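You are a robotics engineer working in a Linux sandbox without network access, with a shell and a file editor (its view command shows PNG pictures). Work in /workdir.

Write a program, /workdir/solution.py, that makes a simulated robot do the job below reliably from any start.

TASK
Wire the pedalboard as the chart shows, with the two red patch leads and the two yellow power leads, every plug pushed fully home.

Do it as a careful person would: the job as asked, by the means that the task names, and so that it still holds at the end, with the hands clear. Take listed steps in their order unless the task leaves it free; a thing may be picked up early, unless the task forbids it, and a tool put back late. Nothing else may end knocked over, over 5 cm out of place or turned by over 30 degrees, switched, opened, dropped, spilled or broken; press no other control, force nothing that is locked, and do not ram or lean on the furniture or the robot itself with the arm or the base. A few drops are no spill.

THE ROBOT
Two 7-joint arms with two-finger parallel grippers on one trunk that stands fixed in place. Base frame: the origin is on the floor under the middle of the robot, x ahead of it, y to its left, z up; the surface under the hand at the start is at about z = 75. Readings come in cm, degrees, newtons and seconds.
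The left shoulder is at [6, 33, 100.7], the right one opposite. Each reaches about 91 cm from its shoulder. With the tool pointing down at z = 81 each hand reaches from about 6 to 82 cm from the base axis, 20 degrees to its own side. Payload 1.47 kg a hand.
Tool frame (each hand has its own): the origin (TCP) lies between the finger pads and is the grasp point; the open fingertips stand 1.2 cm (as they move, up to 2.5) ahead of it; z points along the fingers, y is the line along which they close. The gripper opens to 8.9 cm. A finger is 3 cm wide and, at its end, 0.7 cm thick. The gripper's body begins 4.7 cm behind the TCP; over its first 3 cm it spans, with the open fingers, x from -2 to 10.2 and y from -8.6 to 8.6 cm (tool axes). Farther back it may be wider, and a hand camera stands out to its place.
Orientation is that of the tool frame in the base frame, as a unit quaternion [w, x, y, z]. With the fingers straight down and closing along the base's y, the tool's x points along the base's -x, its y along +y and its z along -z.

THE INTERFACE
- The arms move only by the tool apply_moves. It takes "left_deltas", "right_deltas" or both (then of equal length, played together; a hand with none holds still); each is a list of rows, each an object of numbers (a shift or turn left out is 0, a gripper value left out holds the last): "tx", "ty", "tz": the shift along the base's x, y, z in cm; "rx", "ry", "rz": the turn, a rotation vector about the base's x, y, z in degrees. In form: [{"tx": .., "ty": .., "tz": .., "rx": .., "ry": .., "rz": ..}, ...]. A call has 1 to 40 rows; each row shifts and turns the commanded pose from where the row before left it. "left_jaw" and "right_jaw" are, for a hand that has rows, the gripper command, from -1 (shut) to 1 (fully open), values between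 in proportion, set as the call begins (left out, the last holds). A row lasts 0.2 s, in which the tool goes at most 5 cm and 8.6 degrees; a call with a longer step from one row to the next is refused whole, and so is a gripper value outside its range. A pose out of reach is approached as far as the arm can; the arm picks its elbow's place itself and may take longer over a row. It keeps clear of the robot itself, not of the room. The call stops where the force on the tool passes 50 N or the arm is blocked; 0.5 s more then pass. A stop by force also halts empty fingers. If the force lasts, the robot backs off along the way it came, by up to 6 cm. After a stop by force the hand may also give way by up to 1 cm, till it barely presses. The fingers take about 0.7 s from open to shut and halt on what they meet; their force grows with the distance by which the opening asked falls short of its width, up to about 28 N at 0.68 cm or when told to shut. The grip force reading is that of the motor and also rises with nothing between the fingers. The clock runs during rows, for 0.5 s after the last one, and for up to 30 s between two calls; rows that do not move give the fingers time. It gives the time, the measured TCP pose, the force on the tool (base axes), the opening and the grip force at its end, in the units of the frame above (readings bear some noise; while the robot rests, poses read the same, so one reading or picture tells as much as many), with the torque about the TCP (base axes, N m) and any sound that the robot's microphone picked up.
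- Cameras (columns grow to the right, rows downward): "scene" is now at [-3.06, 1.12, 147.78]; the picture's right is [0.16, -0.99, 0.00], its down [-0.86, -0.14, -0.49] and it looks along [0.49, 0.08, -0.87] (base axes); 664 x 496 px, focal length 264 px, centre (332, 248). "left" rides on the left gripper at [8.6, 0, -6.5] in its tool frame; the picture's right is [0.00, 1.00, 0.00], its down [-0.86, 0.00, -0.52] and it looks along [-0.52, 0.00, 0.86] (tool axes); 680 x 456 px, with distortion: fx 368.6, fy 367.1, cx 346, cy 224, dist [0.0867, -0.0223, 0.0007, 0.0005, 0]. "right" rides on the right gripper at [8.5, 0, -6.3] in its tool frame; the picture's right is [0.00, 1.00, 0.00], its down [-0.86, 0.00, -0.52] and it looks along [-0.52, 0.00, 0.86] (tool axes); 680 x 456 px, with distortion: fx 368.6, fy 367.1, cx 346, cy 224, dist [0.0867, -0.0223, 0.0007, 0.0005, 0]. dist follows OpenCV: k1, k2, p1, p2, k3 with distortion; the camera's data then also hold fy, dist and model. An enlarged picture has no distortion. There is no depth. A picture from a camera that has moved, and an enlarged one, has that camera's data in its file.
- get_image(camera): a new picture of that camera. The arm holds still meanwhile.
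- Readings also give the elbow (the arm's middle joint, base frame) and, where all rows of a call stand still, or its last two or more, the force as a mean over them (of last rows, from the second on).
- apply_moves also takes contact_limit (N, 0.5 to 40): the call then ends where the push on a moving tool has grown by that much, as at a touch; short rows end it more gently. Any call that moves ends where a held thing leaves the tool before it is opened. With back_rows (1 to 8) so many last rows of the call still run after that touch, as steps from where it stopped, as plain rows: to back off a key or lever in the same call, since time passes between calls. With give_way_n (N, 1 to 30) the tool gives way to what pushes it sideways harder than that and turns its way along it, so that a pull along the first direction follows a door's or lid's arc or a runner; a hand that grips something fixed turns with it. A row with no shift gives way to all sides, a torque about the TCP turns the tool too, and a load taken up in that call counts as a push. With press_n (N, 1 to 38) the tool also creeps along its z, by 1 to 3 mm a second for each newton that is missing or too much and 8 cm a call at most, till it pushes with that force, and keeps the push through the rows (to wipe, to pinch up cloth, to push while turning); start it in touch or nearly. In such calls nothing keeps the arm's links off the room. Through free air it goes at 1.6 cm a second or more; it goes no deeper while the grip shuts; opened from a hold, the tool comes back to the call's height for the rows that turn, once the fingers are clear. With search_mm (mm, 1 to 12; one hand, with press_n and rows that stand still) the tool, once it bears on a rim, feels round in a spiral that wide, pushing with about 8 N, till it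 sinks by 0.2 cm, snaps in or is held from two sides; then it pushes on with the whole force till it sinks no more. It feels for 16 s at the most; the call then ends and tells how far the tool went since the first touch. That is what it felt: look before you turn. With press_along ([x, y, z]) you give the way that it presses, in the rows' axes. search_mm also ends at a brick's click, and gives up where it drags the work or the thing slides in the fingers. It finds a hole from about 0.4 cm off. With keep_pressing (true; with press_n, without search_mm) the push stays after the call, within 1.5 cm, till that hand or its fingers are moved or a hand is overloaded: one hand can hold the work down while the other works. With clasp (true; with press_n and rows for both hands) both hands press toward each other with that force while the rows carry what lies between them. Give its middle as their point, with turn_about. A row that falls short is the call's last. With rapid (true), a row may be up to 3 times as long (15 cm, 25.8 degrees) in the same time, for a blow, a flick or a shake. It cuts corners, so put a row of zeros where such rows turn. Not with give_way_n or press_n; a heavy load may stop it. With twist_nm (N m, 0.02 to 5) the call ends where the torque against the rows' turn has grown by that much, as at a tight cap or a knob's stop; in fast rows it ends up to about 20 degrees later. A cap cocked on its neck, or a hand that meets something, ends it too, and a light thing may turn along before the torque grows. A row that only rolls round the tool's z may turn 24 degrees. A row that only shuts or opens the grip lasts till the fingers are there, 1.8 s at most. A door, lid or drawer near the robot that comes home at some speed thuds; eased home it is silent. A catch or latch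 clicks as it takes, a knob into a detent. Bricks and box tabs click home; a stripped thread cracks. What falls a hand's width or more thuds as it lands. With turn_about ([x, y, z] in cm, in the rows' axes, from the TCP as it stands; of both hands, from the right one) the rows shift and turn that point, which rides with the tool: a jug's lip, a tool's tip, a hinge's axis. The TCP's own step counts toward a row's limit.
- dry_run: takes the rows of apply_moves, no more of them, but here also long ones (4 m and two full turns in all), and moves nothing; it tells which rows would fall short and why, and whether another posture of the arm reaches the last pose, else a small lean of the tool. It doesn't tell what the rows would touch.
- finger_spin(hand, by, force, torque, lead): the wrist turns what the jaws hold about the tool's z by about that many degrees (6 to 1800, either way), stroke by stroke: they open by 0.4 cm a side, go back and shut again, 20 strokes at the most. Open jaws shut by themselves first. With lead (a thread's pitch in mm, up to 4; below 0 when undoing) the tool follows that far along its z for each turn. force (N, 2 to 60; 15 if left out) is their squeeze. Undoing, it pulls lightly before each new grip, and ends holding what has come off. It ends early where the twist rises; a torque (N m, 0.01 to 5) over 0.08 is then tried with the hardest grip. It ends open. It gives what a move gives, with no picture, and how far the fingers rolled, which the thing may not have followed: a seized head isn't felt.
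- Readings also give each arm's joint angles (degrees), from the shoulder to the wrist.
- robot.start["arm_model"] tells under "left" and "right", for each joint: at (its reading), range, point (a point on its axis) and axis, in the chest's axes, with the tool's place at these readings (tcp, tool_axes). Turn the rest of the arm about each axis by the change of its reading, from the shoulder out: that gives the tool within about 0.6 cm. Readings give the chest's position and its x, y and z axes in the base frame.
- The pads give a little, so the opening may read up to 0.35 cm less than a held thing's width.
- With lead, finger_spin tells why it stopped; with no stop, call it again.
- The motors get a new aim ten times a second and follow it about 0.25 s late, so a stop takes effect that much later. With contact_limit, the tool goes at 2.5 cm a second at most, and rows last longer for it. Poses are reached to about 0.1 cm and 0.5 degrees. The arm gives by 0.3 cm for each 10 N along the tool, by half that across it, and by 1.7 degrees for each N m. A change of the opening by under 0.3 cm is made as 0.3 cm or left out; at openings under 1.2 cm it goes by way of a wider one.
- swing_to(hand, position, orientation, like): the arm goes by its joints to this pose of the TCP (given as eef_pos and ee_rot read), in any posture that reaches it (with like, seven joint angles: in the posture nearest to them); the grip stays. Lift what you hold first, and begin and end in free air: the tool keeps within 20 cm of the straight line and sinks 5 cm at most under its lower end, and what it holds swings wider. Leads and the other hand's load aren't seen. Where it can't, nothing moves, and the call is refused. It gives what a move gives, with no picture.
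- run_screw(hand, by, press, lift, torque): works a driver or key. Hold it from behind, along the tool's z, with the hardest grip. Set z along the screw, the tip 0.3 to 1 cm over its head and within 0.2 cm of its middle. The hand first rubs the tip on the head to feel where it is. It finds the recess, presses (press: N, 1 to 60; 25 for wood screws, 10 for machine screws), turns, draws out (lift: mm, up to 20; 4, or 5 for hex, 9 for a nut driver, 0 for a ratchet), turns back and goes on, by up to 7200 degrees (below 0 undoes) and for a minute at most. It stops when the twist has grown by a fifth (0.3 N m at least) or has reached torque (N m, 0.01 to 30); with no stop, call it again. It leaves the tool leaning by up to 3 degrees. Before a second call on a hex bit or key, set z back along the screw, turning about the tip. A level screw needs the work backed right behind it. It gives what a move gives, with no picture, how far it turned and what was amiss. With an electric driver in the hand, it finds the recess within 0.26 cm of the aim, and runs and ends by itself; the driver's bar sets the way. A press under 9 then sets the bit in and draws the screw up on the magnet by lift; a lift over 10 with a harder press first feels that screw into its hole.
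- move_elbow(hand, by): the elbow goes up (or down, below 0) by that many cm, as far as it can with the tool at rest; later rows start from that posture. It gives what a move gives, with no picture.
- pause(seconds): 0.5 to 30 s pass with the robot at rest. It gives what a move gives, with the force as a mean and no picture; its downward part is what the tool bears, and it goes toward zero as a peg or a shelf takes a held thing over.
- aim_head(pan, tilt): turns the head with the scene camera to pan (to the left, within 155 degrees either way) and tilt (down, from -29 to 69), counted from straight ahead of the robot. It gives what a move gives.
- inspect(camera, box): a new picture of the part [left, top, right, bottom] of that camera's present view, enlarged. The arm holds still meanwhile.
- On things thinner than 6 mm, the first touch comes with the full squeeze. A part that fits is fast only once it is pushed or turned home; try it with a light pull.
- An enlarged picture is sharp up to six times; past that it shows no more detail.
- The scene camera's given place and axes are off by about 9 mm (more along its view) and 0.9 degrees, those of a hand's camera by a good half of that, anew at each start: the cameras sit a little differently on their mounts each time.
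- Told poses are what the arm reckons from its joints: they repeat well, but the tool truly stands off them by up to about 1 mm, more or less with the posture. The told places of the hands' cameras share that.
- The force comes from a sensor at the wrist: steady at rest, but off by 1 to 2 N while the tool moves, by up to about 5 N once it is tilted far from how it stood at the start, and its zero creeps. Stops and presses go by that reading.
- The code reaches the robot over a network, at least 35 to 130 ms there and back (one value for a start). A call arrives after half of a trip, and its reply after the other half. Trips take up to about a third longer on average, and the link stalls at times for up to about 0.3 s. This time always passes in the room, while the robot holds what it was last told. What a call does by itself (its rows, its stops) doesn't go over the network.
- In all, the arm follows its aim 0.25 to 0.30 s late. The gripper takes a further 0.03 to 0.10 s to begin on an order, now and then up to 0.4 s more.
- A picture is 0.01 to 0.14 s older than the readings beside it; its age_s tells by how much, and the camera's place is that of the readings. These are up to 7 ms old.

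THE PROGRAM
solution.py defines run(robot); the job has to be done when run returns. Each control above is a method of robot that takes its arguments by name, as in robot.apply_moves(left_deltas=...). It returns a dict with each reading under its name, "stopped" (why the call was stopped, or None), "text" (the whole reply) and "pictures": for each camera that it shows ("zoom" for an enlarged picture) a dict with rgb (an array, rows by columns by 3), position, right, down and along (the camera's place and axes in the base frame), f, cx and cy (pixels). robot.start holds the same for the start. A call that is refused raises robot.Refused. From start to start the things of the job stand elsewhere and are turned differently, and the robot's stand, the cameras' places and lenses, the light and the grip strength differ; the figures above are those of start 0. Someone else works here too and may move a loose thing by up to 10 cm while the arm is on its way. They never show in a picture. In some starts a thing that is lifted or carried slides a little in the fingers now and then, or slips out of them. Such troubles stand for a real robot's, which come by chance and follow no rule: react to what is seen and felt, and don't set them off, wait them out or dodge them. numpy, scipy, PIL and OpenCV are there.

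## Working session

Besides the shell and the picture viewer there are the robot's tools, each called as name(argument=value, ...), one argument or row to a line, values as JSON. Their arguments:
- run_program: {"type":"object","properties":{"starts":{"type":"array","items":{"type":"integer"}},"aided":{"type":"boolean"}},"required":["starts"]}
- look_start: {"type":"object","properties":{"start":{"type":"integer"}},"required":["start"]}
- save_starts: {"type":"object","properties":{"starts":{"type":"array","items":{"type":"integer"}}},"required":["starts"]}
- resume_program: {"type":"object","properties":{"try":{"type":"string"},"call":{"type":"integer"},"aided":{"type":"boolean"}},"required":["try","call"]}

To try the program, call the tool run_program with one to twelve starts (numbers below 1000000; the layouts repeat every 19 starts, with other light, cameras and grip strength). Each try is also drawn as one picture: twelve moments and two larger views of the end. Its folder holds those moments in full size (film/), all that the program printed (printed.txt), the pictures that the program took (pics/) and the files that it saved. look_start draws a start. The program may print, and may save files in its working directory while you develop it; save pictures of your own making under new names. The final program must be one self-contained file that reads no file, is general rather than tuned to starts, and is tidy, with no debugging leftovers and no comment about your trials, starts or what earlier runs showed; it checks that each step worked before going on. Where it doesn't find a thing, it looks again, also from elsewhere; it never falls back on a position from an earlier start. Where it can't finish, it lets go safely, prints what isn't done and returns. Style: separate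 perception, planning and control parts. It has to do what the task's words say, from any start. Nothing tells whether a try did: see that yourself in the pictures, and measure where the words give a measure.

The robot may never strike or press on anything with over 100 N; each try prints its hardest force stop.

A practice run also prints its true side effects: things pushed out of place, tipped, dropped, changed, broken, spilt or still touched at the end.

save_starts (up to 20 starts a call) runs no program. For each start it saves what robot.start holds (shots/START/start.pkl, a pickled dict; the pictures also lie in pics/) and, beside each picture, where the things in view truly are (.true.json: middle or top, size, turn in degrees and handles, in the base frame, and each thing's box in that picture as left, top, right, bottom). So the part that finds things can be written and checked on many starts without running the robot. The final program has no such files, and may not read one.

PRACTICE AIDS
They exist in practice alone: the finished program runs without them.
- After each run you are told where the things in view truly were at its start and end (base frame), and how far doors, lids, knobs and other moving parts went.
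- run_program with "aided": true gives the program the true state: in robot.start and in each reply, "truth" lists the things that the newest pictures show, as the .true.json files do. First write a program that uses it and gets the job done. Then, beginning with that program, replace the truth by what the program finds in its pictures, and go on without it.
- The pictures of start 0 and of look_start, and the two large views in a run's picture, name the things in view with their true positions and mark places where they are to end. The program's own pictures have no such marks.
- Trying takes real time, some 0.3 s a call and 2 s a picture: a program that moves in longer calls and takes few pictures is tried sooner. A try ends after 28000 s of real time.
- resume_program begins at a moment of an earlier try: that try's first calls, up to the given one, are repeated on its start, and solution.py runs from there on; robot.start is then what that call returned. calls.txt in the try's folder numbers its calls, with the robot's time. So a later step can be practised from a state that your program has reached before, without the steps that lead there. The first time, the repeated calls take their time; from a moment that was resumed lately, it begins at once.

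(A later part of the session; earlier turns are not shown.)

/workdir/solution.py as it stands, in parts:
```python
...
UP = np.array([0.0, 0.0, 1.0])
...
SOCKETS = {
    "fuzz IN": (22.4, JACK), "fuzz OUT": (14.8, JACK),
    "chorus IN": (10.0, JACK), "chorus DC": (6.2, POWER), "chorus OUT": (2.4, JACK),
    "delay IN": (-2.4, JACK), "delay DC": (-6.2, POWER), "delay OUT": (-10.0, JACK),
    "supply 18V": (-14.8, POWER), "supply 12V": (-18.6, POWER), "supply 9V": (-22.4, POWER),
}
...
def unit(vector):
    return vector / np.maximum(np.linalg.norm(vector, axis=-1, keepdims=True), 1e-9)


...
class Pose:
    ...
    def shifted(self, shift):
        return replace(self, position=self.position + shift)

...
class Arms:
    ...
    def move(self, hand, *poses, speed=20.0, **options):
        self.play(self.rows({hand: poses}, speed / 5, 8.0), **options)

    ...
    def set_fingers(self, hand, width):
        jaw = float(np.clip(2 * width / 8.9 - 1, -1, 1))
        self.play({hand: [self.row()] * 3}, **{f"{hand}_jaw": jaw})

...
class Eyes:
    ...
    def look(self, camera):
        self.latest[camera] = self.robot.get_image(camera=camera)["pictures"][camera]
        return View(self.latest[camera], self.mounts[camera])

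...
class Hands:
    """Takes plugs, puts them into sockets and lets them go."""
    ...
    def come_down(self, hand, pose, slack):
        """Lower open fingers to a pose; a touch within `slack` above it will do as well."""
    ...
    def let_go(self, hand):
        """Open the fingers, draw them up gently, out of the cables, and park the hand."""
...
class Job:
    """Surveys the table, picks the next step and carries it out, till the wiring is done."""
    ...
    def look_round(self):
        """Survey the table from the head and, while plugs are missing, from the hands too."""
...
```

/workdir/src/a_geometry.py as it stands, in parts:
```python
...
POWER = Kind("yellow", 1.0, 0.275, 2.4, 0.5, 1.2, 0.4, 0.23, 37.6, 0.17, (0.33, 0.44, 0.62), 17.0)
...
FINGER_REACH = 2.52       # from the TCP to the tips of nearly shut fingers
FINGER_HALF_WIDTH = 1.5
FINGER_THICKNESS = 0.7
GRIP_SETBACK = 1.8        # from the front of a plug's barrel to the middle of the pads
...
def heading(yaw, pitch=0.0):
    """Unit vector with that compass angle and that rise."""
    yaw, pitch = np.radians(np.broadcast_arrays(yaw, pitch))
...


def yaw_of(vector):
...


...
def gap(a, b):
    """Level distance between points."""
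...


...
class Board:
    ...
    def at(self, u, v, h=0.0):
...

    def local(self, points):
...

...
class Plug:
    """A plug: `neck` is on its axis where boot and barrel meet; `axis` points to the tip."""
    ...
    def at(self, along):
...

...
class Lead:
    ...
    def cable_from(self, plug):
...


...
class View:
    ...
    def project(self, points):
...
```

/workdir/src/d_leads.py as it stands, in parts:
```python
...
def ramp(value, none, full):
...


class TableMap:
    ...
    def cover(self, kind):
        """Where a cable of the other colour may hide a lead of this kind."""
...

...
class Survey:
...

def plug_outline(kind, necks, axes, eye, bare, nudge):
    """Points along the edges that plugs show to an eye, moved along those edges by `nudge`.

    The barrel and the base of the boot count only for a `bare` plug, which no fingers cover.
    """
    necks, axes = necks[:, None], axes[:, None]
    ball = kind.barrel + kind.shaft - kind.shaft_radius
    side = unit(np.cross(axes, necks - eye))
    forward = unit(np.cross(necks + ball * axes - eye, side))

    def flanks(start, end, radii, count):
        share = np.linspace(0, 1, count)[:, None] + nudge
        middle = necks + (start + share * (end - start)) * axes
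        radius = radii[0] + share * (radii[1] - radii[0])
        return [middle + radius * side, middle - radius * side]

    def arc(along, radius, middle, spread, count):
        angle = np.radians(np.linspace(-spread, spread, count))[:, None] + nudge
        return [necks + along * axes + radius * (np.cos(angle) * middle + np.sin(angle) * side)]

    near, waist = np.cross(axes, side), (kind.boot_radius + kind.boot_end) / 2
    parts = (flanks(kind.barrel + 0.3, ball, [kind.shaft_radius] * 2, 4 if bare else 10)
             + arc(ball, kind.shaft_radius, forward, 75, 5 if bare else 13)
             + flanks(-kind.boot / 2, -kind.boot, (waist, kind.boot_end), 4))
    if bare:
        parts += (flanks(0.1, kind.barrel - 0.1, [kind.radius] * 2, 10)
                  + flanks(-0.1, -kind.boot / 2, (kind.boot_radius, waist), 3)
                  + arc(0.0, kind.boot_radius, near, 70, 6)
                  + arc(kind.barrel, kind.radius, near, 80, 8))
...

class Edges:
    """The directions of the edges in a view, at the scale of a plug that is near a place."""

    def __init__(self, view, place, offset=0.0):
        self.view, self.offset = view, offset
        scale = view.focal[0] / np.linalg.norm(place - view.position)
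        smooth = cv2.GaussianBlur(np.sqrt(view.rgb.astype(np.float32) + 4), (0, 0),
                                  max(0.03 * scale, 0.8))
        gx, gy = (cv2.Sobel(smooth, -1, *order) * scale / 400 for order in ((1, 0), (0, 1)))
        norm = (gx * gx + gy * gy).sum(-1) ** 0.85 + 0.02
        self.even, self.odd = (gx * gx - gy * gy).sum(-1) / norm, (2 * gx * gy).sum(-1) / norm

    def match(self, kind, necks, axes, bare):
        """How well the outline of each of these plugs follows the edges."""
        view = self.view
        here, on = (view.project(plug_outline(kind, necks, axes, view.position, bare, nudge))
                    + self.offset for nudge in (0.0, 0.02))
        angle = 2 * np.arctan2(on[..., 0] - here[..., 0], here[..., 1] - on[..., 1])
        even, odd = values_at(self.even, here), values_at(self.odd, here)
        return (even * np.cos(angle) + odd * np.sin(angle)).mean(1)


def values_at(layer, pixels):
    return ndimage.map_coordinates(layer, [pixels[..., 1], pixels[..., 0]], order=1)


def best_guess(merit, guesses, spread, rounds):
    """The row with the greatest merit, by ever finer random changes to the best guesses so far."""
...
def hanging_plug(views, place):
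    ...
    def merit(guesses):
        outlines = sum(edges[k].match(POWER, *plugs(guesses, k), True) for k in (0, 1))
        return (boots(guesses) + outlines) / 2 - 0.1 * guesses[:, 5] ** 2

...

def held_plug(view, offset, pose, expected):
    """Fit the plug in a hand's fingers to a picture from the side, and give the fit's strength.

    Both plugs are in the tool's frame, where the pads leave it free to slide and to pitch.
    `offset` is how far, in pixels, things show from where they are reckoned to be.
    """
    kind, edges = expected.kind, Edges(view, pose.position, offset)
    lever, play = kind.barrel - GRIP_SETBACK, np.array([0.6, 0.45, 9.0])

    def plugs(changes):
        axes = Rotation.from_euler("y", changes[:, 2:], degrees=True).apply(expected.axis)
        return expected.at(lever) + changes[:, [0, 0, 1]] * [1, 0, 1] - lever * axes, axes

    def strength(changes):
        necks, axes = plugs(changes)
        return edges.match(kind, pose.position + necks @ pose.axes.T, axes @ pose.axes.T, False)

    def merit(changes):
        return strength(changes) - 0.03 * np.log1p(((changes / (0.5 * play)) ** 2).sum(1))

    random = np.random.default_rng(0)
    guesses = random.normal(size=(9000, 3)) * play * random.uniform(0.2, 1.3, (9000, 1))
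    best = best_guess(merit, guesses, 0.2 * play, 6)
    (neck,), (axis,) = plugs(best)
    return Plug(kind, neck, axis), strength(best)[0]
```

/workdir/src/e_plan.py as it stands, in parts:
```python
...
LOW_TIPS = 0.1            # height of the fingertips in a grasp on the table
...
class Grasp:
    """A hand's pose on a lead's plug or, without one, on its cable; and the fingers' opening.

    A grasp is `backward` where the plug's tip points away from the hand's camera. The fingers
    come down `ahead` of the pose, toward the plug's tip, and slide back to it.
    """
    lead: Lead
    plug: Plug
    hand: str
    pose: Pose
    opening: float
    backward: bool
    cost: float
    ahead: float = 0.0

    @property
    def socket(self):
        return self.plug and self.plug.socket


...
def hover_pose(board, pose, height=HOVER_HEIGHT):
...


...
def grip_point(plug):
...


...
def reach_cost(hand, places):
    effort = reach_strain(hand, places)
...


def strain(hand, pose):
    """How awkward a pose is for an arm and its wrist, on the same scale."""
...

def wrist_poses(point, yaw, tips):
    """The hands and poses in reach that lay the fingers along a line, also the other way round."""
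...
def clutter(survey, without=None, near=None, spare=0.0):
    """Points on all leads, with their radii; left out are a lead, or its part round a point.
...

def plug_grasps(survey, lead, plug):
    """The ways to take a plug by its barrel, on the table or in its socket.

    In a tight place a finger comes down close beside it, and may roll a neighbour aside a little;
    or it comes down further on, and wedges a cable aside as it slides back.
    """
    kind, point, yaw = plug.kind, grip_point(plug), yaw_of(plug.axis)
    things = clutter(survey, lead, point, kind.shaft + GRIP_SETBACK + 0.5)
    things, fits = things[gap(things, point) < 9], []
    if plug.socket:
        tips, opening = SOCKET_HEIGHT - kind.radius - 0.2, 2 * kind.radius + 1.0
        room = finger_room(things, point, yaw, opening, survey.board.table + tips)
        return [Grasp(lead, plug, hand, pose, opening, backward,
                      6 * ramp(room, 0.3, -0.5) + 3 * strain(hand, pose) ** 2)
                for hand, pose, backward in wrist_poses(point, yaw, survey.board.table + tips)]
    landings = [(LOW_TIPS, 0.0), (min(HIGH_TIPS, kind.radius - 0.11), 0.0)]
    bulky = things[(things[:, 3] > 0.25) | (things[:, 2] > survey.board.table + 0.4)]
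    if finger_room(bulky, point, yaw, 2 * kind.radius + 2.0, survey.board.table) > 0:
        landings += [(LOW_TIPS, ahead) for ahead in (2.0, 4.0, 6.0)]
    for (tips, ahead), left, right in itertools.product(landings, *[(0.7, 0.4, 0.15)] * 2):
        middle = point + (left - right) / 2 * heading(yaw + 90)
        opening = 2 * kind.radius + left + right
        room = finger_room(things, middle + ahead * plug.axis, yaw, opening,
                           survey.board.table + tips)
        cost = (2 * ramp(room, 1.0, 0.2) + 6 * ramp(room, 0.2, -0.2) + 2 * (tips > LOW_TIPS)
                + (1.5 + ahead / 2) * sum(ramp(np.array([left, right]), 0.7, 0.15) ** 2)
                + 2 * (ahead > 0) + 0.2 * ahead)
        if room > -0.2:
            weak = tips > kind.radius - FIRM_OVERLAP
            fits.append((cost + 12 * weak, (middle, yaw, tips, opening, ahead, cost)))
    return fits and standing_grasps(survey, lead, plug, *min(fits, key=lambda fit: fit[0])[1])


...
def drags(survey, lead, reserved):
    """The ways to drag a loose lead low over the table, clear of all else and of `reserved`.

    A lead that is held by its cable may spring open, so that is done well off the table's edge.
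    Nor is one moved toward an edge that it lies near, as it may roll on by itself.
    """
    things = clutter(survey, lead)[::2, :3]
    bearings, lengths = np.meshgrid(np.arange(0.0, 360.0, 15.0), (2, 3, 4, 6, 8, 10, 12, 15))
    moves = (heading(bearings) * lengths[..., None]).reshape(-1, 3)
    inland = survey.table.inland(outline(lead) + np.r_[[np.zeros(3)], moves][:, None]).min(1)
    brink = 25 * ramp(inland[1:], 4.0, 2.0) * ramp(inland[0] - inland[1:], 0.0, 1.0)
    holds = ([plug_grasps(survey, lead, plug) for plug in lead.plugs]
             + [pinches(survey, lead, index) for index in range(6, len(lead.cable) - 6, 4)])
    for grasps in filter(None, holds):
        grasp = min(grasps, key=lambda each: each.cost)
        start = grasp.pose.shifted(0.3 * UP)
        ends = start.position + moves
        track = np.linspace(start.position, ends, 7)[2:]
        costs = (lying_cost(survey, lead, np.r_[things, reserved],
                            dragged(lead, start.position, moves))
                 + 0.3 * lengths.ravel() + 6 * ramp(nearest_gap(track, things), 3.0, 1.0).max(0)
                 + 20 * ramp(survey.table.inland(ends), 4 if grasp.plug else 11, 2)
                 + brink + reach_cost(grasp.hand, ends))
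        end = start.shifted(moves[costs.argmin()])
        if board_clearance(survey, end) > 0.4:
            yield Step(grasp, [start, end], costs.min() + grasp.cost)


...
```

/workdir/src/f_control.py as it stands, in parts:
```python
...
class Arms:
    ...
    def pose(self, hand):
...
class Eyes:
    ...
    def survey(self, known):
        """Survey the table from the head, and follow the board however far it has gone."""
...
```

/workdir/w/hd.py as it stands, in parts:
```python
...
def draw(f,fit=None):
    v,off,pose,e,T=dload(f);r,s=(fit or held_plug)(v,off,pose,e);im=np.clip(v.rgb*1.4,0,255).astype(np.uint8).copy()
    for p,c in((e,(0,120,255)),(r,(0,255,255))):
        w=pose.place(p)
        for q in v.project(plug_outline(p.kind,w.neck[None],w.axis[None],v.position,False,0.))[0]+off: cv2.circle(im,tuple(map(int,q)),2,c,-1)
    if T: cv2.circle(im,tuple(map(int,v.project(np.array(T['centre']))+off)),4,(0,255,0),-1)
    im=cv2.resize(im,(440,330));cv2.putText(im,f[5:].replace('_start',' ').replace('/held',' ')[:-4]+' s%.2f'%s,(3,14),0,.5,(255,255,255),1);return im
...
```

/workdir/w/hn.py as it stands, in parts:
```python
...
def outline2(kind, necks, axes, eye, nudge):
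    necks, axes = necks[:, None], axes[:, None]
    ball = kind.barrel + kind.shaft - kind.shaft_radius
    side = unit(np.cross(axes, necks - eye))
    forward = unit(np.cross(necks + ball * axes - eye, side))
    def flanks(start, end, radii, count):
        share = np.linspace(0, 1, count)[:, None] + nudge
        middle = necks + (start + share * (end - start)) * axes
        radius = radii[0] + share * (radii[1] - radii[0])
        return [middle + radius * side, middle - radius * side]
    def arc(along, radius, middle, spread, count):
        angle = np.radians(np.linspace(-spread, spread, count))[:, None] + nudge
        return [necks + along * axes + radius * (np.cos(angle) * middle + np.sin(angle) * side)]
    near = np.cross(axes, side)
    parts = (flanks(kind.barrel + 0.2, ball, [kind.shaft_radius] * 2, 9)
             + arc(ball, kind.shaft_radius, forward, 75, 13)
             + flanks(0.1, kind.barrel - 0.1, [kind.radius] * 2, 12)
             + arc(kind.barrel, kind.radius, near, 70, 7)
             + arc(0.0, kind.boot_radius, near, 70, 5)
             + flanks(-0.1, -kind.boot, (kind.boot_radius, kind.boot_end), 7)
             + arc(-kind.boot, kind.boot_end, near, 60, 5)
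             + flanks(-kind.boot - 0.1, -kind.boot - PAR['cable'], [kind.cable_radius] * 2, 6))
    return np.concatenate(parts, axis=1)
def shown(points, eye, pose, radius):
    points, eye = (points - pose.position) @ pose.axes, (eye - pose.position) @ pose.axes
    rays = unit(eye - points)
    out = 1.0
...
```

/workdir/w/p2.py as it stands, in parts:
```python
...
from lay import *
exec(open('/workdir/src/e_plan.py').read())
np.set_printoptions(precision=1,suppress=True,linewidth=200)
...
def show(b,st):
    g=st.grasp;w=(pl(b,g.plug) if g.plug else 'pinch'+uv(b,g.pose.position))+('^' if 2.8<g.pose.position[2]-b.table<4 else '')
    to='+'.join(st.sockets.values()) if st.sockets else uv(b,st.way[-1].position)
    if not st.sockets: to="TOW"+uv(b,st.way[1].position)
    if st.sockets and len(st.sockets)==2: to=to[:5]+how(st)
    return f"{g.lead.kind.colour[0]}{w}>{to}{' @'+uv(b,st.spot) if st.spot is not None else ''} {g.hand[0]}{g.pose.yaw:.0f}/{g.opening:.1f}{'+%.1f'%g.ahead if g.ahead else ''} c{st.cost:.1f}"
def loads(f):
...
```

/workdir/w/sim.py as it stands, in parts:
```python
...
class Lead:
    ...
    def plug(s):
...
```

```bash
cd /workdir && cat w/he.py | head -30; python3 w/he.py 2>&1 | tail -12; python3 - <<'E'
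def sub(f,a,b):
    s=open(f).read(); assert s.count(a)==1,(f,a,s.count(a)); open(f,'w').write(s.replace(a,b))
D='src/d_leads.py'
s=open(D).read()
sub(D,'''def plug_outline(kind, necks, axes, eye, bare, nudge):
    """Points along the edges that plugs show to an eye, moved along those edges by `nudge`.

    The barrel and the base of the boot count only for a `bare` plug, which no fingers cover.
    """
''','''def plug_outline(kind, necks, axes, eye, nudge):
    """Points along the edges that plugs show to an eye, moved along those edges by `nudge`."""
''')
a=s[s.index("    near, waist = np.cross(axes, side)"):s.index("class Edges:")]
sub(D,a,'''    near = np.cross(axes, side)
    return np.concatenate(
        arc(ball, kind.shaft_radius, forward, 75, 11)
        + flanks(ball, kind.barrel + 0.2, [kind.shaft_radius] * 2, 8)
        + arc(kind.barrel, kind.radius, near, 75, 7)
        + flanks(kind.barrel - 0.1, 0.1, [kind.radius] * 2, 12)
        + arc(0.0, kind.boot_radius, near, 70, 6)
        + flanks(-0.1, -kind.boot, (kind.boot_radius, kind.boot_end), 7)
        + arc(-kind.boot, kind.boot_end, near, 60, 4)
        + flanks(-kind.boot - 0.1, -kind.boot - 0.7, [kind.cable_radius] * 2, 4), axis=1)


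''')
a=s[s.index("    def match(self, kind, necks, axes, bare):"):s.index("def values_at")]
sub(D,a,'''    def match(self, kind, necks, axes):
        """The outlines of these plugs, and how well they follow the edges at each point."""
        view = self.view
        points, on = (plug_outline(kind, necks, axes, view.position, by) for by in (0.0, 0.02))
        here, there = view.project(points) + self.offset, view.project(on) + self.offset
        angle = 2 * np.arctan2(there[..., 0] - here[..., 0], here[..., 1] - there[..., 1])
        even, odd = values_at(self.even, here), values_at(self.odd, here)
        return points, even * np.cos(angle) + odd * np.sin(angle)


''')
sub(D,"edges[k].match(POWER, *plugs(guesses, k), True) for k in (0, 1))","edges[k].match(POWER, *plugs(guesses, k))[1].mean(1) for k in (0, 1))")
a=s[s.index("def held_plug("):]
sub(D,a,'''def past_finger(points, eye, pose, radius):
    """How clearly an eye sees points past the near finger of a hand shut on that radius, 0 to 1."""
    points, eye = (points - pose.position) @ pose.axes, (eye - pose.position) @ pose.axes
    rays, clear = eye - points, 1.0
    for face in np.sign(eye[1]) * np.array([radius, radius + FINGER_THICKNESS + 0.2]):
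        x, _, z = np.moveaxis(points + rays * (face - points[..., 1:2]) / rays[..., 1:2], -1, 0)
        clear = np.minimum(clear, np.maximum(abs(x) - FINGER_HALF_WIDTH, z - FINGER_REACH))
    return ramp(clear, 0.0, 0.15)


def held_plug(view, offset, pose, expected):
    """Fit the plug in a hand's fingers to a picture from the side, and give the fit's strength.

    Both plugs are in the tool's frame, where the pads leave it free to slide and to pitch. It is
    sought near where it is expected, then further off. `offset` is how far, in pixels, things
    show from where they are reckoned to be.
    """
    kind, edges = expected.kind, Edges(view, pose.position, offset)
    lever, play = kind.barrel - GRIP_SETBACK, np.array([0.6, 0.45, 9.0])

    def plugs(changes):
        axes = Rotation.from_euler("y", changes[:, 2:], degrees=True).apply(expected.axis)
        return expected.at(lever) + changes[:, [0, 0, 1]] * [1, 0, 1] - lever * axes, axes

    def strength(changes):
        necks, axes = plugs(changes)
        points, fits = edges.match(kind, pose.position + necks @ pose.axes.T, axes @ pose.axes.T)
        shown = past_finger(points, view.position, pose, kind.radius)
        return ((fits - 0.15) * shown).sum(1) / np.sqrt(35 * np.maximum(shown.sum(1), 35))

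    def merit(changes):
        return strength(changes) - 0.02 * np.log1p((2 * changes / play) ** 2).sum(1)

    random, best = np.random.default_rng(0), np.zeros((1, 3))
    for spread, count in ((0.5, 4000), (1.0, 8000), (2.0, 20000)):
        guesses = np.clip(random.laplace(0, spread, (count, 3)), -4.5, 4.5) * play
        best = best_guess(merit, np.r_[best, guesses], 0.2 * play, 6)
        if strength(best)[0] > 0.5:
            break
    (neck,), (axis,) = plugs(best)
    return Plug(kind, neck, axis), strength(best)[0]


''')
sub('w/hd.py',"v.position,False,0.)","v.position,0.)")
E
python3 w/he.py 2>&1 | tail -12; python3 w/hq.py
```

```text
import sys; sys.path.insert(0,'/workdir/w')
from hv import *
from multiprocessing import Pool
DBG=[0,0]
np.set_printoptions(precision=2,suppress=True,linewidth=200)
def one(f):
    V,place,c,t=hload(f)
    if c is None or t is None: return None
    t0=time.process_time();p=hanging_plug(V,place);dt=time.process_time()-t0
    if p is None: return f,np.full(3,9.),0,t,*DBG,dt
    return f,p.at(1.1)-c,np.degrees(np.arccos(-p.axis[2])),t,*DBG,dt
if __name__=='__main__':
    F=[f for f in sorted(glob.glob('/workdir/runs/0[23]*/hang*.pkl')) if '037_' not in f and int(f[-6:-4])%2==0]
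    R=[r for r in Pool(2).map(one,F) if r]
    E=np.array([r[1] for r in R]);T=np.array([r[2]-r[3] for r in R])
    print(len(R),'median',np.median(E,0),'p90',np.percentile(abs(E),90,0),'tilt err',np.percentile(abs(T),[50,90,100]),'time',np.mean([r[-1] for r in R]),'boots',np.percentile([r[4] for r in R],[0,10,50]),'merit',np.percentile([r[5] for r in R],[0,10,50]))
    bad=sorted(R,key=lambda r:-max(np.linalg.norm(r[1])/.3,abs(r[2]-r[3])/5))[:9]
    for r in bad: print(r[0][14:],r[1],'%.0f %d b%.2f m%.2f'%r[2:6])
    sheet([tile(r[0],hanging_plug(*hload(r[0])[:2])) for r in bad],3)
122 median [ 0.04 -0.04  0.02] p90 [0.17 0.14 0.15] tilt err [0.32 0.85 2.81] time 0.5790361988688523 boots [0. 0. 0.] merit [0. 0. 0.]
039_start249/hang06.pkl [ 0.2   0.06 -0.26] 30 29 b0.00 m0.00
033_start258/hang04.pkl [ 0.12 -0.2   0.18] 2 2 b0.00 m0.00
039_start228/hang04.pkl [-0.16  0.06  0.23] 3 3 b0.00 m0.00
038_start249/hang06.pkl [ 0.22 -0.02 -0.17] 31 31 b0.00 m0.00
032_start235/hang02.pkl [ 0.19 -0.07 -0.16] 2 1 b0.00 m0.00
033_start237/hang04.pkl [-0.15  0.02  0.2 ] 2 2 b0.00 m0.00
032_start236/hang02.pkl [-0.22  0.06  0.12] 2 2 b0.00 m0.00
039_start228/hang10.pkl [-0.14  0.1   0.18] 29 28 b0.00 m0.00
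038_start249/hang08.pkl [ 0.17 -0.08 -0.15] 4 4 b0.00 m0.00
122 median [ 0.05 -0.05  0.02] p90 [0.17 0.14 0.15] tilt err [0.36 0.99 2.16] time 0.6586208235245903 boots [0. 0. 0.] merit [0. 0. 0.]
039_start249/hang06.pkl [ 0.23  0.07 -0.22] 30 29 b0.00 m0.00
039_start228/hang04.pkl [-0.18  0.06  0.23] 3 3 b0.00 m0.00
033_start258/hang04.pkl [ 0.11 -0.2   0.17] 2 2 b0.00 m0.00
038_start249/hang06.pkl [ 0.21 -0.01 -0.18] 32 31 b0.00 m0.00
033_start237/hang04.pkl [-0.17  0.02  0.22] 2 2 b0.00 m0.00
032_start235/hang02.pkl [ 0.19 -0.09 -0.17] 2 1 b0.00 m0.00
039_start228/hang10.pkl [-0.14  0.12  0.19] 29 28 b0.00 m0.00
038_start249/hang08.pkl [ 0.19 -0.09 -0.15] 4 4 b0.00 m0.00
032_start236/hang02.pkl [-0.2   0.06  0.13] 2 2 b0.00 m0.00
854 854 187.8644735813141
jack still 380 s p1/10/50 [0.58 0.68 0.78] med [ 0.   -0.02 -0.05] p90 [0.11 0.1  0.58] bad 0
jack moved 12 s p1/10/50 [0.36 0.38 0.68] med [-0.01 -0.04  0.19] p90 [0.07 0.09 0.68] bad 0
power still 413 s p1/10/50 [0.4  0.46 0.55] med [-0.01 -0.03  0.15] p90 [0.12 0.11 0.76] bad 1
power moved 49 s p1/10/50 [0.18 0.24 0.44] med [-0.   -0.05 -0.01] p90 [ 0.97  0.37 41.6 ] bad 12
039_start230/held08.pkl [ 0.    0.18 -0.75 -0.17 71.9  -0.24 -0.11 25.21]
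039_start230/held14.pkl [ 0.    0.27 -2.16 -0.23 71.56 -0.18 -0.28 25.56]
039_start230/held13.pkl [ 0.    0.2  -0.98 -0.43 70.53 -0.18 -0.17 25.68]
039_start230/held09.pkl [ 0.    0.19 -1.09 -0.28 69.04 -0.23 -0.07 25.32]
039_start230/held15.pkl [ 0.    0.18 -0.77 -0.45 68.71 -0.21 -0.28 25.57]
028_start227/held04.pkl [ 0.   -0.   -2.56 -0.01  0.43  0.01  0.    0.24]
038_start154/held14.pkl [  0.     0.25   1.3   -0.65 -34.82   0.4    1.25 -38.31]
038_start249/held07.pkl [  0.     0.26   0.61  -0.24 -26.73   0.48   1.77 -28.85]
028_start218/held03.pkl [ 0.    0.18  0.62  1.16 13.26  0.61  1.04 12.28]
038_start154/held07.pkl [  0.     0.29   1.21  -0.37 -19.92   0.9    1.62 -23.87]
038_start230/held06.pkl [ 0.    0.34  0.97 -0.04 -0.51  1.27 -0.23 -2.11]
038_start249/held10.pkl [  0.     0.26  -0.85   0.18   5.22  -0.61  -0.77 -28.93]
038_start230/held08.pkl [  0.     0.37  -0.12  -0.39  -0.61  -0.37  -0.86 -32.06]
```

```bash
cd /workdir && python3 - <<'E'
def sub(f,a,b):
    s=open(f).read(); assert s.count(a)==1,(f,a,s.count(a)); open(f,'w').write(s.replace(a,b))
P='src/e_plan.py'
sub(P,'''    A grasp is `backward` where the plug's tip points away from the hand's camera. The fingers
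    come down `ahead` of the pose, toward the plug's tip, and slide back to it.''','''    A grasp is `backward` where the plug's tip points away from the hand's camera. The fingers
    come down `ahead` of the pose, toward the plug's tip (below 0: behind it), and slide to it.''')
sub(P,'''def plug_grasps(survey, lead, plug):
    """The ways to take a plug by its barrel, on the table or in its socket.

    In a tight place a finger comes down close beside it, and may roll a neighbour aside a little;
    or it comes down further on, and wedges a cable aside as it slides back.
    """
    kind, point, yaw = plug.kind, grip_point(plug), yaw_of(plug.axis)
    things = clutter(survey, lead, point, kind.shaft + GRIP_SETBACK + 0.5)
    things, fits = things[gap(things, point) < 9], []
''','''def straight_run(lead, plug):
    """How far from the place of its grip a plug's own lead keeps to its axis."""
    cable = lead.cable_from(plug)
    astray = abs((cable - plug.neck) @ heading(yaw_of(plug.axis) + 90)) > 0.45
    return max(gap(cable[astray.argmax()], grip_point(plug)), plug.kind.shaft + GRIP_SETBACK + 0.5)


def plug_grasps(survey, lead, plug):
    """The ways to take a plug by its barrel, on the table or in its socket.

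    In a tight place a finger comes down close beside it, and may roll a neighbour aside a little.
    Or it comes down further off and slides up, wedging aside a cable or the lead's other plug.
    """
    kind, point, yaw = plug.kind, grip_point(plug), yaw_of(plug.axis)
    things = clutter(survey, lead, point, straight_run(lead, plug))
    things, fits = things[gap(things, point) < 9], []
''')
sub(P,'''        landings += [(LOW_TIPS, ahead) for ahead in (2.0, 4.0, 6.0)]
''','''        landings += [(LOW_TIPS, ahead) for ahead in (2.0, 4.0, 6.0)]
    elif any(gap(other.neck, plug.neck) < 2.5 and other.axis @ plug.axis > 0.7
             for other in lead.plugs if other is not plug):
        landings += [(LOW_TIPS, ahead) for ahead in (-2.0, -4.0, -6.0)]
''')
sub(P,'''                + (1.5 + ahead / 2) * sum(ramp(np.array([left, right]), 0.7, 0.15) ** 2)
                + 2 * (ahead > 0) + 0.2 * ahead)''','''                + (1.5 + abs(ahead) / 2) * sum(ramp(np.array([left, right]), 0.7, 0.15) ** 2)
                + 2 * bool(ahead) + 0.2 * abs(ahead))''')
sub(P,'''                 + brink + reach_cost(grasp.hand, ends))''','''                 + 20 * ramp(abs(survey.board.local(ends)[:, 1]), 25, 33)
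                 + brink + reach_cost(grasp.hand, ends))''')
E
sed -i "s/'+%.1f'%g.ahead/'%+.1f'%g.ahead/" w/p2.py; python3 w/p2.py runs/040_start269/sv{07,08,09,10}.pkl runs/039_start249/sv{06,07,08,10,11,13,15,16}.pkl; python3 w/p2.py | cut -c1-150 > /tmp/new.txt; cp -r src /tmp/src_new; cp w/src_039/e_plan.py src/; python3 w/p2.py | cut -c1-150 > /tmp/old.txt; cp /tmp/src_new/e_plan.py src/; diff <(cut -d' ' -f1,4- /tmp/old.txt | cut -c1-130) <(cut -d' ' -f1,4- /tmp/new.txt| cut -c1-130)
```

```text
40_start269/sv07.pkl 1.4 0.5 y(11,5,76)>delayL @(19,-10) l78/2.4 c6.3 | y(11,5,76)>delayLB @(19,-10) l-102/2.4 c10.2 | y(11,5,76)>choruL @(19,-10) l78/2.4 c11.0
40_start269/sv08.pkl 1.4 0.3 y(20,4,-92)>choru @(19,-10) l-92/2.4-6.0 c4.6 | y(20,4,-92)>choruB @(19,-10) l88/2.4-6.0 c8.9 | y(20,4,-92)>choru @(19,-18) r-92/2.4-6.0 c9.2
40_start269/sv09.pkl 1.4 0.3 y(19,6,-100)>choru @(19,-10) l-99/2.4-6.0 c3.3 | y(19,6,-100)>choruB @(19,-10) l81/2.4-6.0 c7.3 | y(19,6,-100)>choru @(19,-18) r-99/2.4-6.0 c8.6
40_start269/sv10.pkl 1.4 0.2 ypinch(15,18)>TOW(12,20) l-91/1.4 c11.0 | ypinch(15,20)>TOW(12,22) l-89/1.4 c11.0 | ypinch(21,25)>TOW(9,22) l-130/1.4 c14.2
39_start249/sv06.pkl 1.5 0.4 ypinch(21,-6)>TOW(16,-9) l-71/1.4 c24.5 | ypinch(20,-8)>TOW(15,-14) l-75/1.4 c27.8 | ypinch(20,-10)>TOW(14,-16) l-79/1.4 c27.8
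39_start249/sv07.pkl 1.5 0.4 ypinch(20,-8)>TOW(15,-12) l-68/1.4 c22.0 | ypinch(19,-10)>TOW(13,-16) l-76/1.4 c25.1 | ypinch(19,-12)>TOW(13,-18) l-79/1.4 c25.3
39_start249/sv08.pkl 1.5 0.4 ypinch(21,-7)>TOW(17,-12) l-73/1.4 c23.2 | ypinch(21,-9)>TOW(15,-15) l-77/1.4 c25.2 | ypinch(20,-11)>TOW(15,-17) l-77/1.4 c25.3
39_start249/sv10.pkl 1.6 0.4 ypinch(20,-9)>TOW(16,-14) l-73/1.4 c24.1 | ypinch(20,-11)>TOW(14,-17) l-73/1.4 c25.3 | ypinch(19,-13)>TOW(14,-19) l-76/1.4 c25.6
39_start249/sv11.pkl 1.5 0.5 ypinch(17,-2)>TOW(15,-1) l-100/1.4 c20.3 | ypinch(17,-4)>TOW(14,-2) l-95/1.4 c20.9 | ypinch(17,-14)>TOW(11,-16) l-67/1.4 c23.4
39_start249/sv13.pkl 1.5 0.5 ypinch(15,-15)>TOW(10,-18) l-74/1.4 c23.9 | ypinch(19,-14)>TOW(11,-16) l-95/1.4 c26.3 | ypinch(14,-17)>TOW(11,-24) r-76/1.4 c26.8
39_start249/sv15.pkl 1.5 0.3 y(18,-6,80)>delay @(19,7) l82/2.4-6.0 c4.0 | y(17,-7,96)>delay @(19,-1) r98/2.4-4.0 c4.7 | y(18,-6,80)>delay @(19,-1) r82/2.4-6.0 c6.8
39_start249/sv16.pkl 1.5 0.3 y(16,-8,102)>delay @(19,-1) r104/2.4-4.0 c4.4 | y(18,-6,81)>delay @(19,7) l83/2.4-6.0 c4.5 | y(18,-6,81)>delay @(19,-1) r83/2.4-6.0 c7.3
```

```bash
cd /workdir && python3 - <<'E'
import cv2,numpy as np
fs=['runs/039_start249/sv%02d.jpg'%i for i in (4,5,6,9,11,13)]
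ims=[cv2.imread(f)[40:440,230:850] for f in fs]
cv2.imwrite('/tmp/a.jpg',np.vstack([np.hstack(ims[:3]),np.hstack(ims[3:])]))
E
```

```text
(no output)
```

View /tmp/a.jpg

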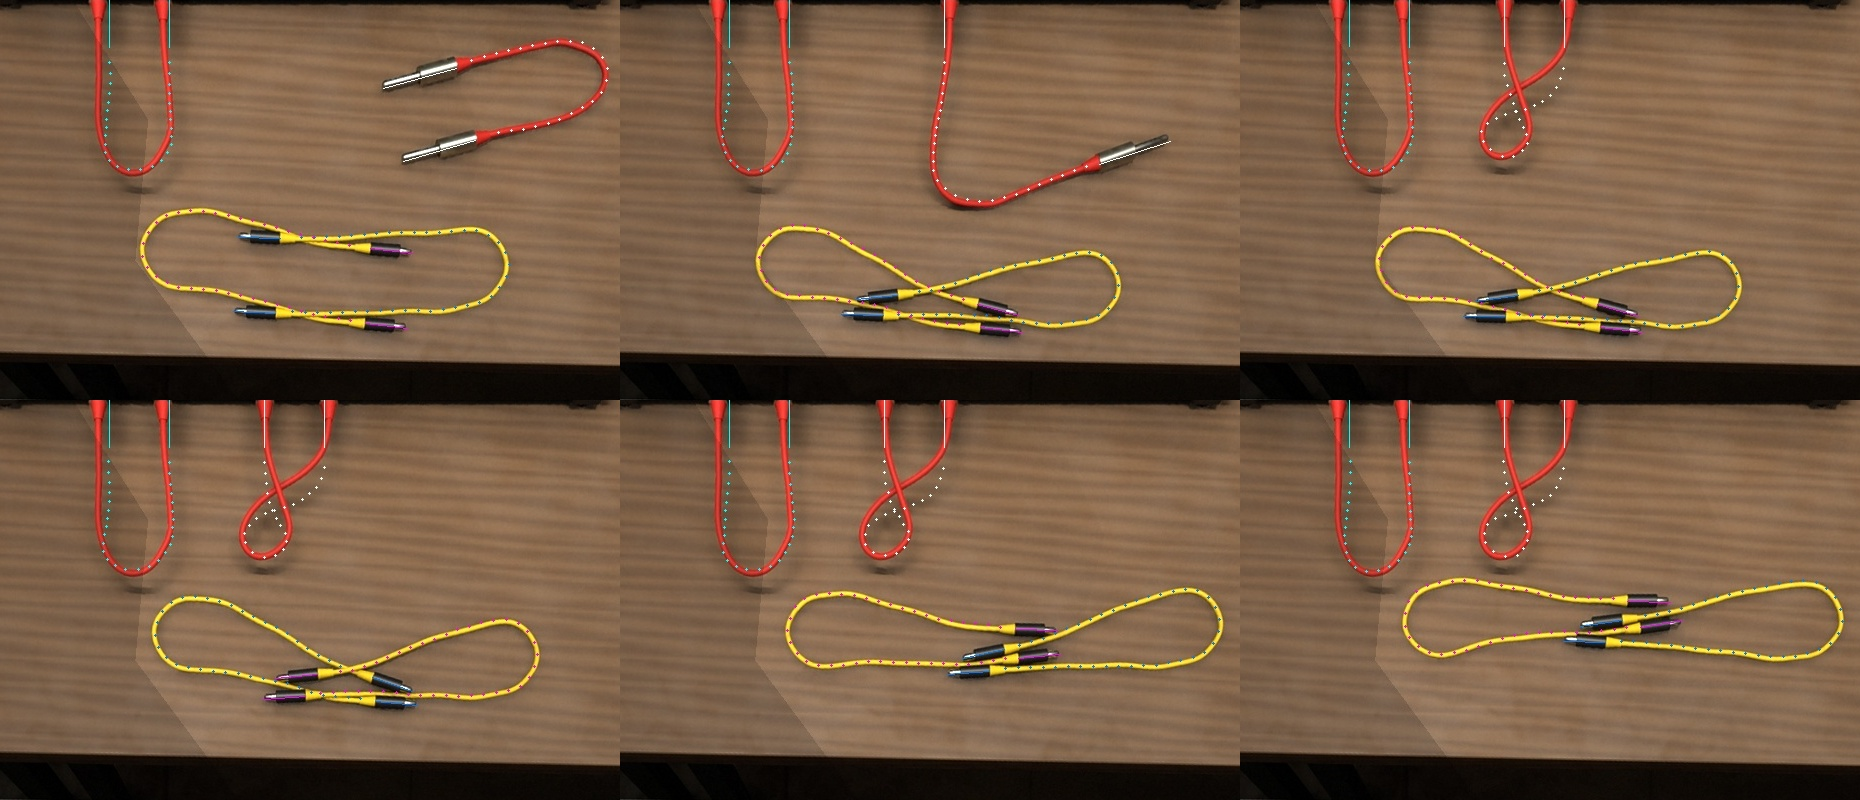

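```bash
cd /workdir && sed -i 's/for ahead in (-2.0, -4.0, -6.0)\]/for ahead in (-2.0, -4.0, -6.0, -8.0)]/; s/things, fits = things\[gap(things, point) < 9\], \[\]/things, fits = things[gap(things, point) < 11], []/' src/e_plan.py && python3 w/p2.py runs/040_start269/sv{08,09,10}.pkl runs/039_start249/sv{15,16}.pkl; cat > w/diag4.py <<'E'

# ---- diagnostic: push the plugs of each yellow lead together, then wire only the yellows ----
_prepare = Job.prepare
def prepare(self):
    _prepare(self); arms, hands = self.arms, self.hands
    self.links = [l for l in self.links if SOCKETS[l[0]][1] is POWER]
    s = self.look_round(); b = s.board
    for lead in s.leads:
        if lead.kind is POWER and len(lead.plugs) == 2:
            inner, outer = sorted(lead.plugs, key=lambda p: b.local(p.neck)[0])
            d = outer.neck - inner.neck; n = unit(d); yaw = yaw_of(inner.axis)
            hand, pose, _ = min(wrist_poses(inner.at(0.5) - 2.2 * n, yaw, b.table + 0.1), key=lambda x: strain(x[0], x[1]))
            hands.held[hand] = None
            with suppress(*self.troubles):
                arms.set_fingers(hand, 0.0); arms.move(hand, hover_pose(b, pose)); hands.come_down(hand, pose, 0.3)
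                arms.move(hand, pose.shifted(d - 0.4 * n), speed=1.5); arms.move(hand, pose.shifted(d - 2 * n), speed=3); arms.move(hand, pose.shifted(d - 2 * n + 8 * UP))
            hands.let_go(hand)
Job.prepare = prepare
_take = Hands.take
def take(self, grasp):
    try: _take(self, grasp)
    finally:
        if grasp.ahead: _S["k"] = _S.get("k", 0) + 1; cv2.imwrite("took%d.jpg" % _S["k"], self.eyes.look(grasp.hand).rgb[:, :, ::-1])
Hands.take = take
MOST_STEPS = 5
E
./build.sh && cat w/diag4.py >> solution.py
```

```text
40_start269/sv08.pkl 1.8 0.4 y(20,4,-92)>choru @(19,-10) l-92/2.4-8.0 c3.7 | y(20,4,-92)>choruB @(19,-10) l88/2.4-8.0 c8.0 | y(20,4,-92)>choru @(19,-18) r-92/2.4-8.0 c8.3
40_start269/sv09.pkl 1.7 0.4 y(19,6,-100)>choru @(19,-10) l-99/2.4-6.0 c3.3 | y(19,6,-100)>choruB @(19,-10) l81/2.4-6.0 c7.3 | y(19,6,-100)>choru @(19,-18) r-99/2.4-6.0 c8.6
40_start269/sv10.pkl 1.8 0.3 y(15,8,-86)>choru @(19,-10) l-86/2.4-8.0 c10.2 | y(15,8,-86)>choruB @(19,-10) l94/2.4-8.0 c14.8 | y(15,8,-86)>choru @(19,-18) r-86/2.4-8.0 c27.9
39_start249/sv15.pkl 1.7 0.4 y(18,-6,80)>delay @(19,7) l82/2.4-8.0 c3.8 | y(17,-7,96)>delay @(19,-1) r98/2.4-4.0 c4.7 | y(18,-6,80)>delay @(19,-1) r82/2.4-8.0 c6.6
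39_start249/sv16.pkl 1.7 0.4 y(18,-6,81)>delay @(19,7) l83/2.4-8.0 c3.8 | y(16,-8,102)>delay @(19,-1) r104/2.4-4.0 c4.4 | y(18,-6,81)>delay @(19,-1) r83/2.4-8.0 c6.6
2291 solution.py
```

run_program(
  starts=[266,274,275,277],
  aided=true,
)

```text
start 266: the program ran to its end; ended at 497 s after 226 calls; force stops 0; side effects: none; picture: runs/041_start266/film.png
truly, at the start (base frame, cm): red patch lead middle [37.6, 11.5, 75.4]; jack plug middle [41.1, 2.5, 75.7], turned -177.0 degrees; jack plug middle [35.1, 2.1, 75.7], turned -177.0 degrees; red patch lead middle [36.2, -21.4, 75.4]; jack plug middle [35.4, -11.8, 75.7], turned -13.0 degrees; jack plug middle [41.3, -13.1, 75.7], turned -13.0 degrees; yellow power lead middle [26.6, 23.4, 75.2]; power plug middle [31.1, 12.5, 75.5], turned -172.0 degrees; power plug middle [25.2, 11.7, 75.5], turned -172.0 degrees; yellow power lead middle [27.3, -14.0, 75.2]; power plug middle [23.8, -2.7, 75.5], turned 3.0 degrees; power plug middle [29.8, -2.4, 75.5], turned 3.0 degrees; pedalboard middle [52.0, -8.0, 79.7], turned -86.0 degrees
truly, at the end (base frame, cm): red patch lead middle [37.6, 11.5, 75.4]; jack plug middle [41.1, 2.5, 75.7], turned -177.0 degrees; jack plug middle [35.1, 2.1, 75.7], turned -177.0 degrees; red patch lead middle [36.2, -21.4, 75.4]; jack plug middle [35.4, -11.8, 75.7], turned -13.0 degrees; jack plug middle [41.3, -13.1, 75.7], turned -13.0 degrees; yellow power lead middle [37.2, -16.9, 78.0]; power plug middle [44.2, -2.2, 80.4], turned -86.0 degrees; power plug middle [46.0, -30.8, 80.4], turned -87.0 degrees; yellow power lead middle [35.0, -21.3, 77.1]; power plug middle [45.0, -14.6, 80.4], turned -86.0 degrees; power plug middle [45.8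, -27.0, 80.4], turned -87.0 degrees; purple key switch middle [40.7, -47.8, 76.5], turned -180.0 degrees; blue key switch middle [44.9, -52.2, 76.5], turned 0.0 degrees; switch rack middle [44.9, -50.0, 75.5], turned -90.0 degrees; orange key switch middle [49.1, -47.8, 76.5], turned -90.0 degrees

start 274: the program ran to its end; ended at 432 s after 211 calls; force stops 0; side effects: pedal power b is still touched; picture: runs/041_start274/film.png
truly, at the start (base frame, cm): red patch lead middle [41.2, 32.5, 75.4]; jack plug middle [43.3, 23.0, 75.7], turned 174.0 degrees; jack plug middle [37.3, 23.6, 75.7], turned 174.0 degrees; red patch lead middle [39.7, -17.2, 75.4]; jack plug middle [36.6, -8.0, 75.7], turned 1.0 degrees; jack plug middle [42.6, -8.0, 75.7], turned 1.0 degrees; yellow power lead middle [32.8, 30.4, 75.2]; power plug middle [31.1, 18.7, 75.5], turned 157.0 degrees; power plug middle [25.5, 21.1, 75.5], turned 157.0 degrees; yellow power lead middle [29.3, -8.1, 75.2]; power plug middle [26.8, 3.4, 75.5], turned -2.0 degrees; power plug middle [32.8, 3.2, 75.5], turned -2.0 degrees; pedalboard middle [53.4, 9.7, 79.7], turned -89.0 degrees; purple key switch middle [40.7, -37.8, 76.5], turned -180.0 degrees
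truly, at the end (base frame, cm): red patch lead middle [41.2, 32.5, 75.4]; jack plug middle [43.3, 23.0, 75.7], turned 174.0 degrees; jack plug middle [37.3, 23.6, 75.7], turned 174.0 degrees; red patch lead middle [39.7, -17.2, 75.4]; jack plug middle [36.6, -8.0, 75.7], turned 1.0 degrees; jack plug middle [42.6, -8.0, 75.7], turned 1.0 degrees; yellow power lead middle [36.0, -2.6, 77.2]; power plug middle [46.2, 3.3, 80.4], turned -89.0 degrees; power plug middle [46.5, -9.1, 80.4], turned -88.0 degrees; yellow power lead middle [16.0, 10.2, 9.3]; purple key switch middle [40.7, -37.8, 76.5], turned -180.0 degrees; blue key switch middle [44.9, -42.2, 76.5], turned 0.0 degrees; keypad case middle [45.9, -56.0, 76.7], turned -90.0 degrees; switch rack middle [44.9, -40.0, 75.5], turned -90.0 degrees; orange key switch middle [49.1, -37.8, 76.5], turned -90.0 degrees; keycap rack middle [44.9, -72.0, 75.5], turned -90.0 degrees
Not done: no lead joins chorus DC and supply 9V

start 275: the program ran to its end; ended at 517 s after 224 calls; force stops 0; side effects: none; picture: runs/041_start275/film.png
truly, at the start (base frame, cm): red patch lead middle [53.9, 19.2, 75.4]; jack plug middle [55.8, 9.8, 75.7], turned 173.0 degrees; jack plug middle [49.8, 10.5, 75.7], turned 173.0 degrees; red patch lead middle [53.4, -11.6, 75.4]; jack plug middle [49.7, -2.7, 75.7], turned 4.0 degrees; jack plug middle [55.7, -2.3, 75.7], turned 4.0 degrees; yellow power lead middle [37.1, 24.1, 75.2]; power plug middle [45.0, 15.3, 75.5], turned -153.0 degrees; power plug middle [39.7, 12.5, 75.5], turned -153.0 degrees; yellow power lead middle [48.9, -24.7, 75.2]; power plug middle [42.4, -14.8, 75.5], turned 18.0 degrees; power plug middle [48.1, -12.9, 75.5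], turned 18.0 degrees; pedalboard middle [65.3, -2.6, 79.7], turned -91.0 degrees; purple key switch middle [55.7, -42.8, 76.5], turned -180.0 degrees; orange key switch middle [64.1, -42.8, 76.5], turned -90.0 degrees
truly, at the end (base frame, cm): red patch lead middle [53.9, 19.2, 75.4]; jack plug middle [55.8, 9.8, 75.7], turned 173.0 degrees; jack plug middle [49.8, 10.5, 75.7], turned 173.0 degrees; red patch lead middle [48.0, -8.8, 75.4]; jack plug middle [47.9, 1.6, 75.7], turned -15.0 degrees; jack plug middle [55.8, -2.7, 75.7], turned -32.0 degrees; yellow power lead middle [49.8, -10.4, 78.0]; power plug middle [57.9, 3.7, 80.4], turned -90.0 degrees; power plug middle [57.5, -24.9, 80.4], turned -91.0 degrees; yellow power lead middle [47.3, -14.8, 77.1]; power plug middle [57.7, -8.7, 80.4], turned -91.0 degrees; power plug middle [57.5, -21.1, 80.4], turned -91.0 degrees; purple key switch middle [55.7, -42.8, 76.5], turned -180.0 degrees; blue key switch middle [59.9, -47.2, 76.5], turned 0.0 degrees; switch rack middle [59.9, -45.0, 75.5], turned -90.0 degrees

start 277: the program ran to its end; ended at 554 s after 259 calls; force stops 0; side effects: none; picture: runs/041_start277/film.png
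truly, at the start (base frame, cm): red patch lead middle [42.5, 7.8, 75.4]; jack plug middle [45.2, -1.5, 75.7], turned 178.0 degrees; jack plug middle [39.2, -1.2, 75.7], turned 178.0 degrees; red patch lead middle [41.3, -23.0, 75.4]; jack plug middle [40.0, -13.4, 75.7], turned -11.0 degrees; jack plug middle [45.9, -14.6, 75.7], turned -11.0 degrees; yellow power lead middle [37.4, 18.9, 75.2]; power plug middle [36.6, 7.1, 75.5], turned 161.0 degrees; power plug middle [30.9, 9.0, 75.5], turned 161.0 degrees; yellow power lead middle [26.7, -20.2, 75.1]; power plug middle [29.5, -8.7, 75.5], turned -29.0 degrees; power plug middle [34.8, -11.6, 75.5], turned -29.0 degrees; pedalboard middle [57.7, -9.7, 79.7], turned -84.0 degrees; purple key switch middle [45.7, -52.8, 76.5], turned -180.0 degrees; orange key switch middle [54.1, -52.8, 76.5], turned -90.0 degrees; switch rack middle [49.9, -55.0, 75.5], turned -90.0 degrees
truly, at the end (base frame, cm): red patch lead middle [42.4, 7.9, 75.4]; jack plug middle [45.2, -1.5, 75.7], turned 178.0 degrees; jack plug middle [39.2, -1.1, 75.7], turned -180.0 degrees; red patch lead middle [41.3, -23.0, 75.4]; jack plug middle [40.0, -13.4, 75.7], turned -11.0 degrees; jack plug middle [45.9, -14.6, 75.7], turned -11.0 degrees; yellow power lead middle [43.2, -19.5, 78.3]; power plug middle [49.6, -4.3, 80.4], turned -83.0 degrees; power plug middle [52.6, -32.8, 80.4], turned -84.0 degrees; yellow power lead middle [41.3, -23.7, 77.2]; power plug middle [52.2, -29.0, 80.4], turned -84.0 degrees; purple key switch middle [45.7, -52.8, 76.5], turned -180.0 degrees; blue key switch middle [49.9, -57.2, 76.5], turned 0.0 degrees; switch rack middle [49.9, -55.0, 75.5], turned -90.0 degrees; orange key switch middle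 [54.1, -52.8, 76.5], turned -90.0 degrees; keypad case middle [50.9, -71.0, 76.7], turned -90.0 degrees
```

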